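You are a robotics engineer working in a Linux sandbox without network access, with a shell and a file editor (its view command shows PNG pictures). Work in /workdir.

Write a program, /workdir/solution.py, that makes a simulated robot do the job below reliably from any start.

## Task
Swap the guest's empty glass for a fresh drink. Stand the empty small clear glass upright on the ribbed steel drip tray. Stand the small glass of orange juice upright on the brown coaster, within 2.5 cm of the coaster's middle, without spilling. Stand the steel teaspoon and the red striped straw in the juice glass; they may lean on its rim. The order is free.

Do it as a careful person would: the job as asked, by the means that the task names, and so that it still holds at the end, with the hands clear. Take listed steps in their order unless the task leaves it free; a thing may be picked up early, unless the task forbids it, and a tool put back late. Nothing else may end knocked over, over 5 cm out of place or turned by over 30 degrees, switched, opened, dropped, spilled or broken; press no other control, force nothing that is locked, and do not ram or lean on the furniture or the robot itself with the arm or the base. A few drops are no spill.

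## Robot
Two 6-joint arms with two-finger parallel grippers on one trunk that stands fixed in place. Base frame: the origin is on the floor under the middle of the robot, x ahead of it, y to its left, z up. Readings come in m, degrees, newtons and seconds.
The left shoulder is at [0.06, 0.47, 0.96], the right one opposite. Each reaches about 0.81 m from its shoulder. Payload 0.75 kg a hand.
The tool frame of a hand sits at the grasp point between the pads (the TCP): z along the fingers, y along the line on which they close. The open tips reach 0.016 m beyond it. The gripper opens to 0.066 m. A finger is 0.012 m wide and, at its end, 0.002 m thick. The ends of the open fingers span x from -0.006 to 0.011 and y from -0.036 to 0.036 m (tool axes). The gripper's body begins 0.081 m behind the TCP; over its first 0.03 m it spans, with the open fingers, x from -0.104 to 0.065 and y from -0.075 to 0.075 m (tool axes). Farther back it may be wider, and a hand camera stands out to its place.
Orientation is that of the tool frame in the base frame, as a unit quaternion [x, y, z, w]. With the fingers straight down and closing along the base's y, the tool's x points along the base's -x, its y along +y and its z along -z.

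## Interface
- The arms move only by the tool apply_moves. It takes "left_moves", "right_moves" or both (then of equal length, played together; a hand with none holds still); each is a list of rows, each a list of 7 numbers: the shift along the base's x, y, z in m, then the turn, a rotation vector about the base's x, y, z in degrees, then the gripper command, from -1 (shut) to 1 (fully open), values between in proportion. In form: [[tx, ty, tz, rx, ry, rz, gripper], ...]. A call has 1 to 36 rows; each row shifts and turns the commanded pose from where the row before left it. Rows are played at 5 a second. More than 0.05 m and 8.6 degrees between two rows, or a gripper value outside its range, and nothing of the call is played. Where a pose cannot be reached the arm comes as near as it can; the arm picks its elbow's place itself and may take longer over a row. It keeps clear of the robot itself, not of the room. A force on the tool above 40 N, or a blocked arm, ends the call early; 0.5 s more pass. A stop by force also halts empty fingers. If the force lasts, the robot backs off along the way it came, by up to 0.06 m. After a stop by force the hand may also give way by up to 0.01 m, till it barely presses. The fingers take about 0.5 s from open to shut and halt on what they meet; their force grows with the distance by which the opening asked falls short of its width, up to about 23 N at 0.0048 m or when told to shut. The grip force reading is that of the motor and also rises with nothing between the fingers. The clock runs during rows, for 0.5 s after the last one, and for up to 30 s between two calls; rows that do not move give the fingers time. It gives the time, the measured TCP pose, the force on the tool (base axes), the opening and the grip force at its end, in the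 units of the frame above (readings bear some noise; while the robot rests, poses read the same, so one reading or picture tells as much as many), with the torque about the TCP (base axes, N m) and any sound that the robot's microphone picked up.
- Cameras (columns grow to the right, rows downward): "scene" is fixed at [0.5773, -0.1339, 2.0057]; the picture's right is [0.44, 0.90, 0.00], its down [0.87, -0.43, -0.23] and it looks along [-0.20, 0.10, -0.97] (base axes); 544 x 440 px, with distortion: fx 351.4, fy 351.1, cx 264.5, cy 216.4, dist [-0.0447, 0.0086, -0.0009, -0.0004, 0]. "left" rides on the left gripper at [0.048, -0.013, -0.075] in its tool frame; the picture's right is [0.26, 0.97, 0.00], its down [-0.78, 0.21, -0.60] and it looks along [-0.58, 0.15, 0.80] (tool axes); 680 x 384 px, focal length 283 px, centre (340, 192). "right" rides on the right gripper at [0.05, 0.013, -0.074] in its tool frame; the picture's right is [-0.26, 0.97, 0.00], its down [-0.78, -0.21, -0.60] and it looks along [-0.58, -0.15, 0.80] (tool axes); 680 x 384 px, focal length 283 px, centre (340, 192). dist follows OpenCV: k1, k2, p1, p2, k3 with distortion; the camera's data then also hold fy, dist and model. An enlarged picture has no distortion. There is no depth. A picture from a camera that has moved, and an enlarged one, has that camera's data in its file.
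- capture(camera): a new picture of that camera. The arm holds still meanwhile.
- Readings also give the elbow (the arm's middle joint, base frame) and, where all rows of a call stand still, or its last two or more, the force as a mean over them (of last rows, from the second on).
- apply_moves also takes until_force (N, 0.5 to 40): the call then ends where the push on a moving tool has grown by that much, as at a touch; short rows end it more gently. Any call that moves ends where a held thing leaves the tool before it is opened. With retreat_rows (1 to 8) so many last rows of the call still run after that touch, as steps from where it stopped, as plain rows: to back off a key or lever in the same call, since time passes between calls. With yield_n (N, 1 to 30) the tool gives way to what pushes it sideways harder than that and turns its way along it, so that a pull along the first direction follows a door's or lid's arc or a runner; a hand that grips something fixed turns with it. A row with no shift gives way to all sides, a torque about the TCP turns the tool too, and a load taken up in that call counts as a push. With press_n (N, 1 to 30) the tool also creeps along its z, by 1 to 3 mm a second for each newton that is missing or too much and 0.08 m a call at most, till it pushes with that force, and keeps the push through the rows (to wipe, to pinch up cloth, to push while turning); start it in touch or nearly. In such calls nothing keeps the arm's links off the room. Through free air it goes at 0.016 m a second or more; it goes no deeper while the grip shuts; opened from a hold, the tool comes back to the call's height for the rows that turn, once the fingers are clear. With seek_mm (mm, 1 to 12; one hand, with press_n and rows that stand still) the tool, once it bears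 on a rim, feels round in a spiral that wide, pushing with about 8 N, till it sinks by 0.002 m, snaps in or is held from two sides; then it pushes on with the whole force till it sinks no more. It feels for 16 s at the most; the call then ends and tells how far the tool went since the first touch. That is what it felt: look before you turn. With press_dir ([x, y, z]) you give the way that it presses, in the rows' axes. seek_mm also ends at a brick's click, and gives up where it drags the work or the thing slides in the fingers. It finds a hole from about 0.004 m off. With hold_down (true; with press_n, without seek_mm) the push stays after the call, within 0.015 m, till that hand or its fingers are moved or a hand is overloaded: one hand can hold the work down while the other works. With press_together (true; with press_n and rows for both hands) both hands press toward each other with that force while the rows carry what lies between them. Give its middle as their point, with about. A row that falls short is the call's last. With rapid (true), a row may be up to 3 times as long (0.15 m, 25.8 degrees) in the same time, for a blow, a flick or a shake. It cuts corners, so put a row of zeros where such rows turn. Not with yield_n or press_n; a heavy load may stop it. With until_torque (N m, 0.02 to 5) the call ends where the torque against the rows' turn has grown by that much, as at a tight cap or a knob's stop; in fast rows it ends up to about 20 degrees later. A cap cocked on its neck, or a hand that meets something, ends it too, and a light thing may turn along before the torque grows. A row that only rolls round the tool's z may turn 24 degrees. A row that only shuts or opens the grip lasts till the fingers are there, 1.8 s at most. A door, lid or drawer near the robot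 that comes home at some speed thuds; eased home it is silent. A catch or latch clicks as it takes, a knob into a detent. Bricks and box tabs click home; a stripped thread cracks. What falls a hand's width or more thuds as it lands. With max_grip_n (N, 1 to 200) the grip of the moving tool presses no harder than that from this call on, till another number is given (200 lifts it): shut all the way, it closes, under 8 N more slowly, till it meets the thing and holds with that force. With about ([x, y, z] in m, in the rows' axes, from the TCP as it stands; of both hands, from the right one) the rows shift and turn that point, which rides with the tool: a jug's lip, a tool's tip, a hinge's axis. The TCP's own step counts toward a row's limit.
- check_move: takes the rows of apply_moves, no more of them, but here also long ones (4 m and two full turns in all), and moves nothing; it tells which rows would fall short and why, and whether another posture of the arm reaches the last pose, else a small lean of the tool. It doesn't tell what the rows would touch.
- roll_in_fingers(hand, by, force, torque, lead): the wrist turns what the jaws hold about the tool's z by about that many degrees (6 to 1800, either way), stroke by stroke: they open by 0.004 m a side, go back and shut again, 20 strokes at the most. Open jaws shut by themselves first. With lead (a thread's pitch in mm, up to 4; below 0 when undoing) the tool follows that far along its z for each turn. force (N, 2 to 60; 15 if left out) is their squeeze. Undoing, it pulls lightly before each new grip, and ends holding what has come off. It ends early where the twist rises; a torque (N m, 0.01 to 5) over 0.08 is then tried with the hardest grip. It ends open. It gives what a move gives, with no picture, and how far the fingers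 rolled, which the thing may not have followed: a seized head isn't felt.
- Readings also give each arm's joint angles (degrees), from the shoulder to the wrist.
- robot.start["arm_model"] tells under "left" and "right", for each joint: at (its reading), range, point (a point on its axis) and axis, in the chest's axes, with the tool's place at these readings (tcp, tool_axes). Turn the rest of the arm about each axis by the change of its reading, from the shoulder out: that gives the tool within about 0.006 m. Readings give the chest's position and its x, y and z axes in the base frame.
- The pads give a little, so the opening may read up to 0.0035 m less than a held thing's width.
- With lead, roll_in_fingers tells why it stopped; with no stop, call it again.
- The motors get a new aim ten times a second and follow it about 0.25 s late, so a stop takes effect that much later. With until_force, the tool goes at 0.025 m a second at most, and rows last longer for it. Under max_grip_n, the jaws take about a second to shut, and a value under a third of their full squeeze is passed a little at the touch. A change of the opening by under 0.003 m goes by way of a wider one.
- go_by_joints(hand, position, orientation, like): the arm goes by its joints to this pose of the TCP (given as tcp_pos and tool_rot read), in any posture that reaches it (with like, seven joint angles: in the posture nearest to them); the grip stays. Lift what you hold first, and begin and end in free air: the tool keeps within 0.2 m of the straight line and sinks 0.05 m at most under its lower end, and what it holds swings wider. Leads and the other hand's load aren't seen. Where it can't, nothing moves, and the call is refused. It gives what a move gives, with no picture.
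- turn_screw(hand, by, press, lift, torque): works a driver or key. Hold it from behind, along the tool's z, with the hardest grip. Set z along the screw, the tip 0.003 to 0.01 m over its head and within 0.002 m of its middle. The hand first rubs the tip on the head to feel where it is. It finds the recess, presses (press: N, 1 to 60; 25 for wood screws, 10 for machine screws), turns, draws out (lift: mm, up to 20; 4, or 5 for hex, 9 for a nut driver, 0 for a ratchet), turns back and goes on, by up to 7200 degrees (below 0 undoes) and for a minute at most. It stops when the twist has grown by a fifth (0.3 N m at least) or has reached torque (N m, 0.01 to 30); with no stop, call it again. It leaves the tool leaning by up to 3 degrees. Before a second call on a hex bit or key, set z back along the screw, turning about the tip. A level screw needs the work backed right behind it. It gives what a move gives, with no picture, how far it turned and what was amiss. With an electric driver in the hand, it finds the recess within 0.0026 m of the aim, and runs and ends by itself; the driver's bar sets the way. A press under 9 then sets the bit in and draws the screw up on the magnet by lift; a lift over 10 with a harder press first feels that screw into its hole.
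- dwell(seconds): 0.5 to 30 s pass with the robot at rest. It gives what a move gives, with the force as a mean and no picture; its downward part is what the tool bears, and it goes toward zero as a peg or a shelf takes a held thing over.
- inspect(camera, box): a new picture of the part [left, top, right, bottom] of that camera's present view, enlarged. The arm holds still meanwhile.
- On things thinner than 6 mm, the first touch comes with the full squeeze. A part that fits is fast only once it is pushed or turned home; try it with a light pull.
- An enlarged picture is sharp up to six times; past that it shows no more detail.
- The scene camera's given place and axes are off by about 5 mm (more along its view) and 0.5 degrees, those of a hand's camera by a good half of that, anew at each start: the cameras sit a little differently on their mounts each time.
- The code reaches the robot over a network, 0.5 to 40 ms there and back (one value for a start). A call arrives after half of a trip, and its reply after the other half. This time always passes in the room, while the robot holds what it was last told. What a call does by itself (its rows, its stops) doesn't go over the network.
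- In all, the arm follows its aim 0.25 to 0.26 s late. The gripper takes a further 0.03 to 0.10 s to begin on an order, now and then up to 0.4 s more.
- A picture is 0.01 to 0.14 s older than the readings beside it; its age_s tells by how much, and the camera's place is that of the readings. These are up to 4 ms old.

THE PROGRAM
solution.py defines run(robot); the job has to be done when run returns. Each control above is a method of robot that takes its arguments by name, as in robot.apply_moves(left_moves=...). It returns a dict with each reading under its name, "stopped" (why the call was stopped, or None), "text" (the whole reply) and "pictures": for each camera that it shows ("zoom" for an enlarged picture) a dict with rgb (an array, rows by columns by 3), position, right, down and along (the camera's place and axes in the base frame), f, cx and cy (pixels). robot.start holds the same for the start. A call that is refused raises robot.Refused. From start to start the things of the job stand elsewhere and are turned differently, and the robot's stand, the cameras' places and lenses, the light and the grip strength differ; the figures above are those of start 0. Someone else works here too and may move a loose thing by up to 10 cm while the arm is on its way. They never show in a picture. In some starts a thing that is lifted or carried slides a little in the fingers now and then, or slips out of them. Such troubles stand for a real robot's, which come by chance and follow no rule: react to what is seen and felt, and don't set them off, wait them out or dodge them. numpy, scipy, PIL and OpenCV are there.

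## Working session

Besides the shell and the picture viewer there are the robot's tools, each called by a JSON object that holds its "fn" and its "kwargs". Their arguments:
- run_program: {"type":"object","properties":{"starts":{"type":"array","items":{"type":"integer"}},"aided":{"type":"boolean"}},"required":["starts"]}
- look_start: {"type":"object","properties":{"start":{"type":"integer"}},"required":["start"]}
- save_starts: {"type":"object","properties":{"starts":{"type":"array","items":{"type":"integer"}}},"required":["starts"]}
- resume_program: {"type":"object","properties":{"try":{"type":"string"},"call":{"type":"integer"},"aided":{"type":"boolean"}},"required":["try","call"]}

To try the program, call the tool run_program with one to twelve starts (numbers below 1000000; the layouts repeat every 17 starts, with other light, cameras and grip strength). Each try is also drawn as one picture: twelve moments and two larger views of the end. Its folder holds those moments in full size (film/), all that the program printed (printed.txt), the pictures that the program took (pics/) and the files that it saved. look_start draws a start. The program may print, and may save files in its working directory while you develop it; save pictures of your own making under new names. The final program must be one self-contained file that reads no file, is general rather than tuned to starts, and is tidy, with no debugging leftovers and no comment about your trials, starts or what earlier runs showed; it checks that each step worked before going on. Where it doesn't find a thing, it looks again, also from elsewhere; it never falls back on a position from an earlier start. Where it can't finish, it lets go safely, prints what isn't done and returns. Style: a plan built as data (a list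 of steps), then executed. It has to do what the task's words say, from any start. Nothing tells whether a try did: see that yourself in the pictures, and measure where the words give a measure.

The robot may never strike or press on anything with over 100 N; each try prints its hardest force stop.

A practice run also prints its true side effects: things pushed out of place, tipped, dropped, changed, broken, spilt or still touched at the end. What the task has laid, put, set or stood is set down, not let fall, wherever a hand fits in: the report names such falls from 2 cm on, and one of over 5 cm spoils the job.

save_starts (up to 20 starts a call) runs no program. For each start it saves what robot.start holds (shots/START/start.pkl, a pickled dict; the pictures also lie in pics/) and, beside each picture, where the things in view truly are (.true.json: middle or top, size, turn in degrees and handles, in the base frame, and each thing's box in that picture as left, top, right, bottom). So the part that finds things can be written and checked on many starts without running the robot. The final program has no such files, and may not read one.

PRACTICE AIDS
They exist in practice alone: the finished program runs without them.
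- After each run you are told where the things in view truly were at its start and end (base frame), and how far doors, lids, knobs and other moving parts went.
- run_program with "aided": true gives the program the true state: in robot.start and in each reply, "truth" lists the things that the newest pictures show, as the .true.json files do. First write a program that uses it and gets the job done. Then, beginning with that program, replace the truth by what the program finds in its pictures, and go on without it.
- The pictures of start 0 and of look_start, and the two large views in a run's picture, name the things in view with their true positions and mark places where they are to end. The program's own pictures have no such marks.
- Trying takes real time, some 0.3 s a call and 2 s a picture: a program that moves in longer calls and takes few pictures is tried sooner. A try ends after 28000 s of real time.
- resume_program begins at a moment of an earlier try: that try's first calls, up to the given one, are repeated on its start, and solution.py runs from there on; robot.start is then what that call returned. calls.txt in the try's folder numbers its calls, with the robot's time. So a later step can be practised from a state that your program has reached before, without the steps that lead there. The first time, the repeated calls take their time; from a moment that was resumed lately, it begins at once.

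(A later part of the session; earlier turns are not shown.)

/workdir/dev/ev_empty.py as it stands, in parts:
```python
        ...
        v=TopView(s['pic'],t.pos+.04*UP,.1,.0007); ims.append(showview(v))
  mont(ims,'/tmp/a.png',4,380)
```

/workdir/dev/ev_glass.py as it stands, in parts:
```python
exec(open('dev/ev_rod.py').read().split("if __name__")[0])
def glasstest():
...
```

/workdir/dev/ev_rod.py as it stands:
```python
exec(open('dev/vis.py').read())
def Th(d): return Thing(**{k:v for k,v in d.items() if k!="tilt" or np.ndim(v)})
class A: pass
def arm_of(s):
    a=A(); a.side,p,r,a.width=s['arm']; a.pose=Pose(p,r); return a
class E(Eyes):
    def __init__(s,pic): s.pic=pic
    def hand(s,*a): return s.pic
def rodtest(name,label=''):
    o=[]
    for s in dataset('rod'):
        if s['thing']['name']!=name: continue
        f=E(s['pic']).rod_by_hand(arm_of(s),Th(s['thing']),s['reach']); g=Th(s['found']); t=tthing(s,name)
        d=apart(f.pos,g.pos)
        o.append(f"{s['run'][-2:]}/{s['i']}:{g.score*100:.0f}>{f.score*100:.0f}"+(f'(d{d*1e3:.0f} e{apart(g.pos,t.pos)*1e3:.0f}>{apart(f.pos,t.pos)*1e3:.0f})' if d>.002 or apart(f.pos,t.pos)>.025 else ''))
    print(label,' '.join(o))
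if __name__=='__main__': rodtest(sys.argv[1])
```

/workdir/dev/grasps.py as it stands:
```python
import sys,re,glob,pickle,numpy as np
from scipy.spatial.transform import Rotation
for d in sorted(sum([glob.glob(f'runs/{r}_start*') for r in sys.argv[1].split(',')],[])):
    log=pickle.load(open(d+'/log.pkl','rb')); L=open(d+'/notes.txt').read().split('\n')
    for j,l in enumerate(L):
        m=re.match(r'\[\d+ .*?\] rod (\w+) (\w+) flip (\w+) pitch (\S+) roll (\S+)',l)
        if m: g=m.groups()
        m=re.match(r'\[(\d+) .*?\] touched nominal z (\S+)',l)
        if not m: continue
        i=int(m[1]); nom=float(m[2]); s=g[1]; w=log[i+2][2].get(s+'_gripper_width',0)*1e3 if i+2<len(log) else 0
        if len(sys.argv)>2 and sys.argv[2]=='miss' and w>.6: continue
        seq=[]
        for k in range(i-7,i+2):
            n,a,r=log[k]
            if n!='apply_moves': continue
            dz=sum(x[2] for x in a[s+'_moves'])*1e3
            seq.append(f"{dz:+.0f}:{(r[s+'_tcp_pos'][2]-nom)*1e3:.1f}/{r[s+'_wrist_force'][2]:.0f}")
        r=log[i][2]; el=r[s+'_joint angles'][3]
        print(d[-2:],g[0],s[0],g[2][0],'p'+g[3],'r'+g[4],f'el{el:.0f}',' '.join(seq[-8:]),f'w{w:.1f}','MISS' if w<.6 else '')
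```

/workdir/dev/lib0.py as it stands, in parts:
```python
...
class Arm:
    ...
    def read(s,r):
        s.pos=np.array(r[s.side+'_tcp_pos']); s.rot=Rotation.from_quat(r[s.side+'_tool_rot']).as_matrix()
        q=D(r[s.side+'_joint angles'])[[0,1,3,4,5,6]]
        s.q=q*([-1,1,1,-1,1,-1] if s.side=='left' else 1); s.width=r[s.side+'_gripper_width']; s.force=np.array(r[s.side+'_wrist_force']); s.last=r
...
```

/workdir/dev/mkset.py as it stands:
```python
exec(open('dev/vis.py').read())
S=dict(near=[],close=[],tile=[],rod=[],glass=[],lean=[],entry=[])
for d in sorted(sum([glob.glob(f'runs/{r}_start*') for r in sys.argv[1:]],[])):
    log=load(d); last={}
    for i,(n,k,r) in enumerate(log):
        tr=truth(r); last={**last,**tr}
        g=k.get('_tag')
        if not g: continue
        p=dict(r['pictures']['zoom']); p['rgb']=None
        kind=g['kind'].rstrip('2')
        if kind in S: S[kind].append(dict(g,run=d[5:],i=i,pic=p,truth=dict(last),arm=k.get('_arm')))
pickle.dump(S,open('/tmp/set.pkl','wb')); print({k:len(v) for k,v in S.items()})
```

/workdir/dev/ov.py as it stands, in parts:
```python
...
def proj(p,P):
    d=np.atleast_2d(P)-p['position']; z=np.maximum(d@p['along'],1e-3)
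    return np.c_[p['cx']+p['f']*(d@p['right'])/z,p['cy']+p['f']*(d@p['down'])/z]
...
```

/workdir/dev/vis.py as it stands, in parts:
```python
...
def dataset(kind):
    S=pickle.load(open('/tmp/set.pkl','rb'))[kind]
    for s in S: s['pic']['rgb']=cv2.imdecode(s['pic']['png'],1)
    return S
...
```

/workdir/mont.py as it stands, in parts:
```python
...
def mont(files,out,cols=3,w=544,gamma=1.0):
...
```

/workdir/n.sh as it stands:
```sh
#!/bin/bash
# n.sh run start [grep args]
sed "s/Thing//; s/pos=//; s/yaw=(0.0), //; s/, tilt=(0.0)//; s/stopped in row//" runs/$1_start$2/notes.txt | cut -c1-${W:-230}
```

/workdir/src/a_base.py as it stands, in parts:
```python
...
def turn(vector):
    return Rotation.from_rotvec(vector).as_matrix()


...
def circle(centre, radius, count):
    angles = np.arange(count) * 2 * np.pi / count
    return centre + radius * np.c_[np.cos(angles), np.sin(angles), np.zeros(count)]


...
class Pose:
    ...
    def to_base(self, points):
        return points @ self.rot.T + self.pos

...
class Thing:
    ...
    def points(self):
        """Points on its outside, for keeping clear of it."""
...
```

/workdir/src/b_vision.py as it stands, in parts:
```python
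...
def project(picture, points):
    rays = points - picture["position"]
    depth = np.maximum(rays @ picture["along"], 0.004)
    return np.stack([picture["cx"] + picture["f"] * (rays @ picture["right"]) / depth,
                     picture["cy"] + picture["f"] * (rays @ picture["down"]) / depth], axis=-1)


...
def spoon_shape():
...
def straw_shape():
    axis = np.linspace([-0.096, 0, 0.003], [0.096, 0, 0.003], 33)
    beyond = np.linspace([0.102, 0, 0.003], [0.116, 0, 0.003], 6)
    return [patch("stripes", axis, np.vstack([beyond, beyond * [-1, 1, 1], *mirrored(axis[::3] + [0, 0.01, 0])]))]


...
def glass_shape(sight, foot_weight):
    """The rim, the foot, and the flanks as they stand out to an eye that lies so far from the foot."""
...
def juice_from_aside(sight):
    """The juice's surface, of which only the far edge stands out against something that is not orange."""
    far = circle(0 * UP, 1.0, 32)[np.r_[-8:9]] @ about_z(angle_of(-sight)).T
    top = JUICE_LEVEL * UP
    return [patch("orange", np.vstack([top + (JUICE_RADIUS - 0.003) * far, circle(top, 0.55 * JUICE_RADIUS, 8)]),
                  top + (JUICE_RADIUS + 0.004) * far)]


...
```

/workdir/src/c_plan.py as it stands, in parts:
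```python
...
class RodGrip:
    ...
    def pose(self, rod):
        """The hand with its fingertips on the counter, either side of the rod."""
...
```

{"fn": "run_program", "kwargs": {"starts": [51,61,54,56,33,50], "aided": true}}

```text
start 51: the program ran to its end; ended at 281 s after 174 calls; force stops 0; side effects: none; picture: runs/011_start51/film.png
truly, at the start (base frame, m): small glass middle [0.499, 0.14, 0.949], turned -90.0 degrees; steel drip tray middle [0.404, 0.347, 0.905], turned -178.0 degrees; small glass middle [0.466, 0.025, 0.943], turned -66.0 degrees; coaster middle [0.499, 0.14, 0.903], turned -90.0 degrees; teaspoon middle [0.51, -0.19, 0.907], turned -96.0 degrees; small glass top [0.466, 0.025, 0.908], turned -66.0 degrees; paper straw middle [0.68, -0.281, 0.903], turned 139.0 degrees
truly, at the end (base frame, m): small glass middle [0.409, 0.333, 0.954], turned -56.0 degrees; steel drip tray middle [0.404, 0.347, 0.905], turned -178.0 degrees; small glass middle [0.509, 0.131, 0.949], turned -65.0 degrees; coaster middle [0.499, 0.139, 0.903], turned -90.0 degrees; teaspoon middle [0.503, 0.115, 0.97], turned 68.0 degrees; small glass top [0.509, 0.131, 0.914], turned -65.0 degrees; paper straw middle [0.488, 0.102, 0.999], turned -101.0 degrees
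all done

start 61: the program ran to its end; ended at 353 s after 257 calls; force stops 0; side effects: none; picture: runs/011_start61/film.png
truly, at the start (base frame, m): small glass middle [0.585, 0.14, 0.949], turned -90.0 degrees; steel drip tray middle [0.603, 0.42, 0.905], turned 153.0 degrees; small glass middle [0.469, -0.084, 0.943], turned 70.0 degrees; coaster middle [0.585, 0.14, 0.903], turned -90.0 degrees; teaspoon middle [0.64, -0.144, 0.907], turned -157.0 degrees; small glass top [0.469, -0.084, 0.908], turned 70.0 degrees; paper straw middle [0.592, -0.286, 0.903], turned -128.0 degrees
truly, at the end (base frame, m): small glass middle [0.596, 0.396, 0.954], turned -54.0 degrees; steel drip tray middle [0.603, 0.42, 0.905], turned 153.0 degrees; small glass middle [0.587, 0.138, 0.949], turned 125.0 degrees; coaster middle [0.586, 0.139, 0.903], turned -90.0 degrees; teaspoon middle [0.587, 0.121, 0.971], turned 106.0 degrees; small glass top [0.587, 0.138, 0.914], turned 125.0 degrees; paper straw middle [0.552, 0.15, 0.999], turned 6.0 degrees
stand the teaspoon in the juice: the juice is not under the hand
all done

start 54: the program ran to its end; ended at 285 s after 200 calls; force stops 0; side effects: none; picture: runs/011_start54/film.png
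truly, at the start (base frame, m): small glass middle [0.41, 0.264, 0.949], turned -90.0 degrees; steel drip tray middle [0.449, 0.495, 0.905], turned 136.0 degrees; small glass middle [0.395, 0.162, 0.943], turned -106.0 degrees; coaster middle [0.41, 0.264, 0.903], turned -90.0 degrees; teaspoon middle [0.472, -0.003, 0.907], turned 37.0 degrees; small glass top [0.395, 0.162, 0.908], turned -106.0 degrees; paper straw middle [0.495, -0.137, 0.903], turned -5.0 degrees
truly, at the end (base frame, m): small glass middle [0.46, 0.491, 0.954], turned -57.0 degrees; steel drip tray middle [0.449, 0.495, 0.905], turned 136.0 degrees; small glass middle [0.413, 0.264, 0.949], turned -93.0 degrees; coaster middle [0.411, 0.263, 0.903], turned -90.0 degrees; teaspoon middle [0.425, 0.252, 0.97], turned 133.0 degrees; small glass top [0.413, 0.264, 0.914], turned -93.0 degrees; paper straw middle [0.45, 0.266, 0.999], turned 165.0 degrees
all done

start 56: the program ran to its end; ended at 290 s after 189 calls; force stops 0; side effects: none; picture: runs/011_start56/film.png
truly, at the start (base frame, m): small glass middle [0.46, -0.014, 0.949], turned -90.0 degrees; steel drip tray middle [0.612, 0.231, 0.905], turned 88.0 degrees; small glass middle [0.577, -0.159, 0.943], turned 12.0 degrees; coaster middle [0.46, -0.014, 0.903], turned -90.0 degrees; teaspoon middle [0.541, -0.301, 0.907], turned 173.0 degrees; small glass top [0.577, -0.159, 0.908], turned 12.0 degrees; paper straw middle [0.594, -0.365, 0.903], turned -2.0 degrees
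truly, at the end (base frame, m): small glass middle [0.612, 0.21, 0.954], turned -78.0 degrees; steel drip tray middle [0.612, 0.231, 0.905], turned 88.0 degrees; small glass middle [0.467, -0.007, 0.949], turned 43.0 degrees; coaster middle [0.461, -0.014, 0.903], turned -90.0 degrees; teaspoon middle [0.484, -0.005, 0.97], turned -170.0 degrees; small glass top [0.467, -0.007, 0.914], turned 43.0 degrees; paper straw middle [0.474, -0.045, 1.0], turned 117.0 degrees
all done

start 33: the program ran to its end; ended at 218 s after 141 calls; force stops 0; side effects: none; picture: runs/011_start33/film.png
truly, at the start (base frame, m): small glass middle [0.46, 0.135, 0.949], turned -90.0 degrees; steel drip tray middle [0.547, 0.433, 0.905], turned -178.0 degrees; small glass middle [0.426, 0.012, 0.943], turned 52.0 degrees; coaster middle [0.46, 0.135, 0.903], turned -90.0 degrees; teaspoon middle [0.528, -0.073, 0.907], turned 1.0 degrees; small glass top [0.426, 0.012, 0.908], turned 52.0 degrees; paper straw middle [0.508, -0.354, 0.903], turned -138.0 degrees
truly, at the end (base frame, m): small glass middle [0.559, 0.427, 0.954], turned -53.0 degrees; steel drip tray middle [0.547, 0.433, 0.905], turned -178.0 degrees; small glass middle [0.458, 0.131, 0.949], turned 43.0 degrees; coaster middle [0.46, 0.134, 0.903], turned -90.0 degrees; teaspoon middle [0.442, 0.12, 0.972], turned 48.0 degrees; small glass top [0.458, 0.131, 0.914], turned 43.0 degrees; paper straw middle [0.443, 0.098, 0.996], turned -132.0 degrees
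all done

start 50: the program ran to its end; ended at 226 s after 143 calls; force stops 0; side effects: none; picture: runs/011_start50/film.png
truly, at the start (base frame, m): small glass middle [0.46, 0.135, 0.949], turned -90.0 degrees; steel drip tray middle [0.547, 0.433, 0.905], turned -178.0 degrees; small glass middle [0.426, 0.012, 0.943], turned 52.0 degrees; coaster middle [0.46, 0.135, 0.903], turned -90.0 degrees; teaspoon middle [0.528, -0.073, 0.907], turned 2.0 degrees; small glass top [0.426, 0.012, 0.908], turned 52.0 degrees; paper straw middle [0.508, -0.354, 0.903], turned -138.0 degrees
truly, at the end (base frame, m): small glass middle [0.544, 0.432, 0.954], turned -50.0 degrees; steel drip tray middle [0.547, 0.433, 0.905], turned -178.0 degrees; small glass middle [0.462, 0.126, 0.949], turned 75.0 degrees; coaster middle [0.46, 0.134, 0.903], turned -90.0 degrees; teaspoon middle [0.445, 0.119, 0.97], turned 30.0 degrees; small glass top [0.462, 0.126, 0.914], turned 75.0 degrees; paper straw middle [0.444, 0.094, 0.999], turned -144.0 degrees
all done
```

```bash
cd /workdir && sed -i 's/"; s\/stopped in row\/\/"/"/' n.sh && python3 dev/foot.py 011; python3 dev/grasps.py 011 | cut -c1-150; grep -h "near\|hand.*juice" runs/011_start{51,61}/notes.txt | sed 's/Thing//; s/pos=//' | cut -c1-260
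```

```text
33 spoon r p30 tilt nan | foot-glass radial -16 side 6 = 17 z -5 | foot-mine -17 11 el 15 yaw 9
33 straw r p30 tilt nan | foot-glass radial -4 side -5 = 7 z -1 | foot-mine -3 0 el 3 yaw -6
50 spoon r p30 tilt nan | foot-glass radial -10 side -1 = 10 z -10 | foot-mine -16 6 el 14 yaw 0
50 straw r p30 tilt nan | foot-glass radial -2 side -7 = 7 z 0 | foot-mine -5 1 el 3 yaw -5
51 spoon r p30 tilt nan | foot-glass radial -19 side -5 = 19 z 0 | foot-mine -17 -10 el 13 yaw -4
51 straw r p30 tilt nan | foot-glass radial -13 side 11 = 17 z -4 | foot-mine -9 6 el 3 yaw 10
54 spoon l p30 tilt nan | foot-glass radial -1 side -1 = 2 z -4 | foot-mine -3 8 el 1 yaw 14
54 straw l p30 tilt nan | foot-glass radial 4 side -10 = 11 z 2 | foot-mine 13 3 el -5 yaw 1
56 spoon r p10 tilt nan | foot-glass radial -10 side -1 = 10 z -2 | foot-mine -3 4 el -2 yaw -15
56 straw r p20 tilt nan | foot-glass radial 6 side 27 = 27 z -1 | foot-mine 2 28 el -9 yaw 21
61 spoon l p30 tilt nan | foot-glass radial -8 side 15 = 17 z -22 | foot-mine 0 5 el 6 yaw 23
61 straw l p30 tilt nan | foot-glass radial -4 side 30 = 31 z -5 | foot-mine -3 28 el 4 yaw 20
mean [-6.4  4.8 -4.3 -5.1  7.6] rms [ 9.6 13.6  7.5  9.8 12.9]
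33 spoon r F p30 r0 el73 -13:32.4/-2 -28:10.2/6 -5:3.6/5 -4:2.4/11 -4:2.3/14 -4:2.2/16 +9:2.3/8 w7.5 
33 straw r F p30 r0 el121 -19:30.3/-0 -27:9.4/6 +4:8.4/-2 -8:4.6/9 -4:4.4/16 -4:4.3/20 +7:4.5/8 w4.4 
50 spoon r F p30 r0 el70 +11:49.8/-5 -20:27.6/-1 -25:8.4/6 -4:5.2/6 -4:2.8/9 -4:2.7/14 +6:2.8/10 w6.9 
50 straw r F p30 r0 el121 +7:43.1/0 -18:29.6/-2 -26:9.4/6 -4:4.9/7 -4:4.5/9 -4:4.2/21 +7:4.3/7 w4.3 
51 spoon r F p-15 r0 el65 +15:42.1/-5 -1:24.1/2 -35:6.9/4 -3:5.9/2 -4:3.9/5 -4:1.5/9 +5:1.5/7 w6.5 
51 spoon r F p30 r0 el100 -1:46.3/-2 -14:29.6/-0 -26:9.4/5 -4:5.7/9 -4:5.4/14 -4:5.2/17 +8:5.3/11 w7.0 
51 straw r F p30 r7 el50 -2:40.6/-5 -10:29.5/-4 -25:9.0/6 -4:7.1/6 -4:3.9/10 -4:3.7/15 +5:3.8/13 w4.3 
54 spoon r F p30 r0 el76 +14:39.1/-3 -10:27.7/-3 -25:8.5/6 -4:4.0/5 -4:3.9/12 -4:3.8/14 +7:3.9/8 w6.7 
54 spoon l F p30 r0 el73 -0:29.3/-2 -26:9.1/6 -4:5.0/6 -4:0.9/7 -4:0.9/11 -4:0.7/16 +8:0.8/8 w7.4 
54 straw r F p0 r0 el62 -6:26.1/-5 -24:4.4/5 +7:9.2/-2 -9:5.4/6 -4:0.7/6 -4:-0.8/14 -4:-0.9/17 +7:-0.7/5 w4.4 
54 straw l F p30 r0 el72 -15:32.1/-4 -28:11.8/6 -1:8.7/6 -5:5.0/6 -4:0.5/5 -4:0.1/10 -4:-0.1/15 +7:-0.2/11 w4.2 
56 spoon r F p-15 r0 el81 -5:28.1/1 -37:13.3/6 +1:8.9/-3 -10:4.5/7 -4:1.0/6 -4:0.6/16 -4:0.5/20 +8:0.7/11 w6.1 
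56 spoon r F p10 r0 el88 -23:33.2/-2 -28:10.2/6 -5:4.7/6 -4:1.5/9 -4:1.4/18 -4:1.5/22 +9:1.6/7 w6.4 
56 straw r F p20 r0 el94 -3:42.1/-4 -12:29.8/-2 -27:8.5/6 -4:3.9/6 -4:3.0/13 -4:2.8/19 +7:2.9/10 w30.5 
56 straw r F p20 r0 el96 +48:25.6/-8 -39:12.2/6 -1:6.9/2 -5:4.3/4 -4:3.3/10 -4:2.9/19 +7:3.1/9 w4.5 
61 spoon r T p-35 r0 el55 +2:25.2/-4 -24:6.6/7 +7:8.5/-2 -10:2.3/11 -4:2.3/12 -4:2.2/7 -4:2.1/13 +10:2.1/11 w5.0 
61 spoon l F p30 r0 el65 -9:30.9/-3 -27:8.3/6 -4:5.1/6 -4:0.8/6 -4:0.0/9 -4:-0.2/14 +7:-0.1/4 w6.6 
61 straw r T p-15 r0 el57 -2:34.0/-1 -6:27.7/-5 -25:6.8/5 -3:2.7/6 -4:0.4/9 -4:0.4/16 +4:0.7/4 w29.7 
61 straw r T p-15 r0 el52 +34:28.6/-6 -26:8.0/5 -4:0.7/9 -4:0.5/14 -4:0.5/16 -4:0.4/17 +8:0.5/5 w4.3 
61 straw l F p30 r7 el57 -7:28.8/-4 -25:10.0/6 -4:2.2/2 -4:-0.3/5 -4:-2.6/8 -4:-2.9/14 -4:-2.9/16 +6:-2.9/6 w30.2 
61 straw l F p30 r7 el63 +54:20.7/-4 -33:8.0/3 -3:4.1/4 -4:4.2/5 -4:3.0/5 -4:-1.0/5 -4:-2.5/12 +7:-2.5/2 w4.5 
[53 78s c40] hand ('juice', ([0.468, 0.022, 0.903 ]), yaw=(-0.000), score=0.823, tilt=((-0.039), (0.029), 0.0)) tcp [0.447, 0.038, 1.024] miss [0, -3, -6] w 65.7 | true [0.466, 0.025, 0.943] yaw -66.0 tilt 0 z [0.9, 0.985]
[83 123s c55] near ('spoon', ([ 0.513, -0.188,  0.902]), yaw=(-1.652), score=0.798, tilt=((-0.041), (0.035), 0.0)) off [-0.001 -0.002  0.001] tcp [0.517, -0.164, 0.918] miss [0, 0, 0] w 29.8 | true [0.51, -0.19, 0.907] yaw -96.0 tilt 0 z [0.9, 0.914]
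[106 164s c65] hand ('juice', ([0.505, 0.129, 0.912]), yaw=(-0.000), score=0.834, tilt=((0.000), (0.020), 0.0)) tcp [0.497, 0.098, 1.096] miss [-2, 3, -11] w 66.1 | true [0.509, 0.131, 0.949] yaw -65.0 tilt 0 z [0.906, 0.991]
[108 167s c67] hand ('juice', ([0.503 , 0.131 , 0.914]), yaw=(0.000), score=0.844, tilt=((-0.014), (0.004), 0.0)) tcp [0.49, 0.095, 1.101] miss [2, 5, -12] w 66.1 | true [0.509, 0.131, 0.949] yaw -65.0 tilt 0 z [0.906, 0.991]
[119 185s c73] near ('spoon', ([ 0.495, -0.206,  0.904]), yaw=(1.196), score=0.596, tilt=((0.115), (0.151), 0.0)) off [-0.002   0.003 -0.    ] tcp [0.486, -0.24, 0.921] miss [-1, 0, 0] w 29.7 | true [0.494, -0.203, 0.907] yaw 68.0 tilt 18 z [0.896, 0.919]
[142 231s c82] hand ('juice', ([0.502, 0.129, 0.909]), yaw=(-0.000), score=0.790, tilt=((0.003), (0.008), 0.0)) tcp [0.485, 0.051, 1.149] miss [-1, 3, -10] w 65.8 | true [0.509, 0.131, 0.949] yaw -65.0 tilt 0 z [0.906, 0.991]
[144 233s c84] hand ('juice', ([0.503, 0.130, 0.911]), yaw=(-0.000), score=0.772, tilt=((-0.007), (0.016), 0.0)) tcp [0.477, 0.056, 1.151] miss [2, 3, -11] w 65.8 | true [0.509, 0.131, 0.949] yaw -65.0 tilt 0 z [0.906, 0.991]
[155 250s c86] near ('straw', ([ 0.681, -0.277,  0.901]), yaw=(-0.712), score=0.868, tilt=((0.118), (0.047), 0.0)) off [-0.004  0.002 -0.002] tcp [0.634, -0.237, 0.921] miss [0, 0, 1] w 30.1 | true [0.68, -0.281, 0.903] yaw 139.0 tilt 0 z [0.9, 0.906]
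[51 77s c39] hand ('juice', ([ 0.469, -0.083,  0.902]), yaw=(-0.000), score=0.723, tilt=((-0.074), (0.045), 0.0)) tcp [0.466, -0.091, 1.018] miss [-1, -2, -12] w 66.1 | true [0.469, -0.084, 0.943] yaw 70.0 tilt 0 z [0.9, 0.985]
[73 108s c43] hand ('juice', ([0.472, 0.006 , 0.902]), yaw=(-0.000), score=0.734, tilt=((0.051), (-0.047), 0.0)) tcp [0.449, 0.036, 1.024] miss [1, 0, -5] w 65.8 | true [0.477, 0.008, 0.943] yaw 107.0 tilt 0 z [0.9, 0.985]
[107 154s c53] near ('spoon', ([ 0.638, -0.141,  0.901 ]), yaw=(-2.562), score=0.519, tilt=((-0.046), (0.194), 0.0)) off [-0.000 -0.000 -0.000] tcp [0.639, -0.142, 0.918] miss [0, 0, 0] w 29.9 | true [0.64, -0.144, 0.907] yaw -157.0 tilt 0 z [0.9, 0.914]
[130 185s c56] hand ('juice', ([0.560, 0.135, 0.900 ]), yaw=(-4.056e-05), score=0.602, tilt=((-0.012), (-0.165), 0.0)) tcp [0.568, 0.107, 1.105] miss [0, -4, -6] w 65.6 | true [0.587, 0.138, 0.949] yaw 125.0 tilt 0 z [0.906, 0.991]
[132 187s c57] hand ('juice', ([0.551, 0.128, 0.896 ]), yaw=(-0.001), score=0.329, tilt=((0.040), (-0.230), 0.0)) tcp [0.565, 0.107, 1.098] miss [2, -1, -8] w 65.6 | true [0.587, 0.138, 0.949] yaw 125.0 tilt 0 z [0.906, 0.991]
[142 200s c60] hand ('juice', ([0.589, 0.136, 0.914]), yaw=(0.002), score=0.541, tilt=((-0.022), (0.014), 0.0)) tcp [0.567, 0.11, 1.103] miss [0, 0, -9] w 65.6 | true [0.587, 0.138, 0.949] yaw 125.0 tilt 0 z [0.906, 0.991]
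[144 202s c62] hand ('juice', ([0.569, 0.133, 0.900]), yaw=(0.000), score=0.774, tilt=((0.011), (-0.105), 0.0)) tcp [0.574, 0.107, 1.116] miss [0, -1, -3] w 65.6 | true [0.587, 0.138, 0.949] yaw 125.0 tilt 0 z [0.906, 0.991]
[146 204s c63] hand ('juice', ([0.558, 0.129, 0.897]), yaw=(-0.000), score=0.471, tilt=((0.027), (-0.173), 0.0)) tcp [0.569, 0.107, 1.102] miss [2, -1, -5] w 65.6 | true [0.587, 0.138, 0.949] yaw 125.0 tilt 0 z [0.906, 0.991]
[157 222s c68] near ('spoon', ([ 0.463, -0.035,  0.899]), yaw=(-1.235), score=0.610, tilt=((0.026), (-0.024), 0.0)) off [-0.004 -0.000  0.000] tcp [0.457, -0.004, 0.916] miss [0, 0, 0] w 29.4 | true [0.472, -0.035, 0.907] yaw -69.0 tilt 0 z [0.9, 0.914]
[185 267s c76] near ('straw', ([ 0.609, -0.259,  0.901]), yaw=(0.909), score=0.764, tilt=((-0.153), (0.045), 0.0)) off [0.009 0.011 0.000] tcp [0.604, -0.265, 0.918] miss [0, 0, 0] w 30.0 | true [0.592, -0.286, 0.903] yaw -128.0 tilt 0 z [0.9, 0.906]
[193 273s c77] near ('straw', ([ 0.616, -0.251,  0.900]), yaw=(0.884), score=0.744, tilt=((-0.203), (0.074), 0.0)) off [0.007 0.007 0.000] tcp [0.613, -0.254, 0.918] miss [0, 0, 0] w 29.6 | true [0.592, -0.286, 0.903] yaw -128.0 tilt 0 z [0.9, 0.906]
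[215 300s c81] hand ('juice', ([0.585, 0.131, 0.905]), yaw=(0.000), score=0.757, tilt=((0.053), (-0.021), 0.0)) tcp [0.518, 0.104, 1.156] miss [4, 1, -8] w 66.0 | true [0.587, 0.138, 0.949] yaw 125.0 tilt 0 z [0.906, 0.991]
[217 303s c83] hand ('juice', ([0.586, 0.132, 0.908]), yaw=(0.000), score=0.794, tilt=((0.049), (-0.015), 0.0)) tcp [0.526, 0.104, 1.163] miss [1, 0, -3] w 66.0 | true [0.587, 0.138, 0.949] yaw 125.0 tilt 0 z [0.906, 0.991]
[230 320s c85] near ('straw', ([ 0.443 , -0.089,  0.895]), yaw=(1.563), score=0.866, tilt=((0.240), (-0.007), 0.0)) off [-0.002  0.010 -0.001] tcp [0.445, -0.032, 0.914] miss [0, 0, 1] w 30.3 | true [0.447, -0.089, 0.903] yaw -92.0 tilt 23 z [0.899, 0.907]
[239 327s c86] near ('straw', ([ 0.443, -0.089,  0.896]), yaw=(1.590), score=0.878, tilt=((0.227), (-0.002), 0.0)) off [-0.003 -0.000 -0.000] tcp [0.444, -0.021, 0.914] miss [0, 0, 1] w 30.2 | true [0.447, -0.089, 0.903] yaw -92.0 tilt 23 z [0.899, 0.907]
```

```bash
cd /workdir && python3 dev/mkset.py 011 && ./n.sh 011 56 | grep -A14 "rod straw" | cut -c1-250; ./n.sh 011 56 | grep "hand ('juice" | cut -c1-250; cat > dev/show_hand.py <<'E'
exec(open('dev/ev_rod.py').read().split("def rodtest")[0])
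def overlay(s,f=None):
    f=f or Th(s['found']); a=arm_of(s); im=bgr(s['pic'],.7); sight=s['pic']['position']-f.pos
    shape={"empty": glass_shape(sight, 1), "juice": glass_shape(sight, 1) + juice_from_aside(sight),"spoon": spoon_shape(), "straw": straw_shape()}[f.name]
    for part in shape:
        p=(f.pose.to_base(part.points[part.weights>0])-a.pose.pos)@turn(f.tilt).T+a.pose.pos
        for x,y in project(s['pic'],p): cv2.circle(im,(int(np.clip(x,-9,2000)),int(np.clip(y,-9,2000))),2,(0,255,0),-1)
    cv2.putText(im,f"{s['run'][-2:]}/{s['i']} {f.score:.2f} {np.degrees(f.tilt[:2]).round()}",(5,20),0,.7,(255,255,255),2)
    return im
if __name__=='__main__':
    S=dataset(sys.argv[1])
    if sys.argv[1]=='glass': S=[s for s in S if s['arm'][1][2]>1.07]
    if len(sys.argv)>2: S=[s for s in S if s['run'][-2:] in sys.argv[2].split(',')]
    mont([overlay(s) for s in S[:15]],'/tmp/a.png',3,560)
E
python3 dev/show_hand.py glass 56,61,51
```

```text
{'near': 21, 'close': 230, 'tile': 0, 'rod': 32, 'glass': 45, 'lean': 0, 'entry': 0}
[152 240s c72] rod straw right flip False pitch 20 roll 0 from 0.160
[154 248s c72] hand ('straw', ([ 0.609, -0.358 ,  0.899]), yaw=(0.021), score=0.883, tilt=((-0.023), (0.032), 0.0)) tcp [0.487, -0.343, 0.968] miss [-4, -5, 11] w 65.6 | true [0.594, -0.365, 0.903] yaw -2.0 tilt 0 z [0.9, 0.906]
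[156 250s c73] hand ('straw', ([ 0.612, -0.359,  0.896]), yaw=(0.028), score=0.849, tilt=((-0.027), (0.075), 0.0)) tcp [0.516, -0.36, 0.959] miss [-1, 0, 1] w 65.6 | true [0.594, -0.365, 0.903] yaw -2.0 tilt 0 z [0.9, 0.906]
[162 256s c73] touched nominal z 0.917 tcp [0.547, -0.362, 0.92] miss [0, 0, 0] w 30.4 | true [0.594, -0.365, 0.903] yaw -2.0 tilt 0 z [0.9, 0.906]
[163 256s c73] near ('straw', ([ 0.602, -0.357,  0.902]), yaw=(0.023), score=0.850, tilt=((-0.046), (0.117), 0.0)) off [-0.010  0.002  0.    ] tcp [0.547, -0.362, 0.92] miss [0, 0, 0] w 30.4 | true [0.594, -0.365, 0.903] yaw -2.0 
[170 262s c73] touched nominal z 0.917 tcp [0.537, -0.36, 0.92] miss [0, 0, 0] w 30.2 | true [0.594, -0.365, 0.903] yaw -2.0 tilt 0 z [0.9, 0.906]
[171 262s c74] near ('straw', ([ 0.602, -0.357,  0.902]), yaw=(0.009), score=0.875, tilt=((-0.075), (0.138), 0.0)) off [-0.000  0.001 -0.000] tcp [0.537, -0.36, 0.92] miss [0, 0, 0] w 30.2 | true [0.594, -0.365, 0.903] yaw -2.0 ti
[172 264s c74] shut tcp [0.538, -0.36, 0.92] miss [1, 0, 0] w 4.5 | true [0.594, -0.369, 0.903] yaw -5.0 tilt 12 z [0.899, 0.907]
[173 265s c74] lifted tcp [0.538, -0.359, 0.943] miss [2, 0, -4] w 4.5 | true [0.595, -0.366, 0.926] yaw -4.0 tilt 12 z [0.922, 0.93] | mine [0.6, -0.357, 0.919] yaw 2 el 9 footz 0.904
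[177 276s c74] entry tcp [0.468, -0.069, 1.157] miss [0, 1, -1] w 4.5 | true [0.47, -0.053, 1.096] yaw 123.0 tilt 81 z [1.012, 1.18] | mine [0.477, -0.043, 1.096] yaw 102 el 66 footz 1.006
[178 276s c74] still ('juice', ([4.770e-01, 2.428e-17, 9.060e-01]), score=1.644, tilt=(0.0, 0.0, 0.0)) | true [0.468, -0.008, 0.949] yaw 43.0 tilt 0 z [0.906, 0.991]
[180 279s c74] final tcp [0.464, -0.056, 1.066] miss [-1, -1, 3] w 4.5 | true [0.47, -0.044, 1.006] yaw 118.0 tilt 84 z [0.921, 1.09] | mine [0.473, -0.03, 1.006] yaw 101 el 66 footz 0.916
[181 280s c74] released tcp [0.462, -0.054, 1.064] miss [-2, 1, 0] w 24.3 | true [0.474, -0.045, 1.0] yaw 117.0 tilt 78 z [0.92, 1.081]
[183 289s c74] parked tcp [0.266, -0.647, 1.131] miss [-1, -4, 11] w 24.3 | true [0.474, -0.045, 1.0] yaw 117.0 tilt 78 z [0.92, 1.081]
[184 289s c75] look ('tray', ([0.62 , 0.228, 0.9  ]), yaw=(1.535), score=1.593, tilt=(0.0, 0.0, 0.0)) | true [0.612, 0.231, 0.905] yaw 88.0 tilt 0 z [0.9, 0.911]
[54 81s c40] hand ('juice', ([ 0.581, -0.151,  0.899]), yaw=(0.000), score=0.828, tilt=((-0.082), (-0.035), 0.0)) tcp [0.557, -0.166, 1.019] miss [0, 1, -11] w 65.9 | true [0.577, -0.159, 0.943] yaw 12.0 tilt 0 z [0.9, 0.985]
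[112 170s c57] hand ('juice', ([0.468 , 0.009, 0.904]), yaw=(0.000), score=0.835, tilt=((-0.110), (-0.008), 0.0)) tcp [0.483, 0.002, 1.1] miss [1, 3, -9] w 65.6 | true [0.468, -0.008, 0.949] yaw 43.0 tilt 0 z [0.906, 0.991]
[114 173s c58] hand ('juice', ([0.469, 0.014, 0.905]), yaw=(0.000), score=0.871, tilt=((-0.151), (-0.013), 0.0)) tcp [0.491, 0.008, 1.106] miss [0, 1, -3] w 65.6 | true [0.468, -0.008, 0.949] yaw 43.0 tilt 0 z [0.906, 0.991]
[150 238s c70] hand ('juice', ([0.467, 0.006, 0.904]), yaw=(-0.000), score=0.729, tilt=((-0.074), (-0.027), 0.0)) tcp [0.498, -0.069, 1.158] miss [0, 3, -4] w 65.6 | true [0.468, -0.008, 0.949] yaw 43.0 tilt 0 z [0.906, 0.991]
[152 240s c72] hand ('juice', ([0.461, 0.010, 0.907]), yaw=(-0.000), score=0.759, tilt=((-0.096), (-0.057), 0.0)) tcp [0.497, -0.067, 1.147] miss [2, 3, -8] w 65.6 | true [0.468, -0.008, 0.949] yaw 43.0 tilt 0 z [0.906, 0.991]
```

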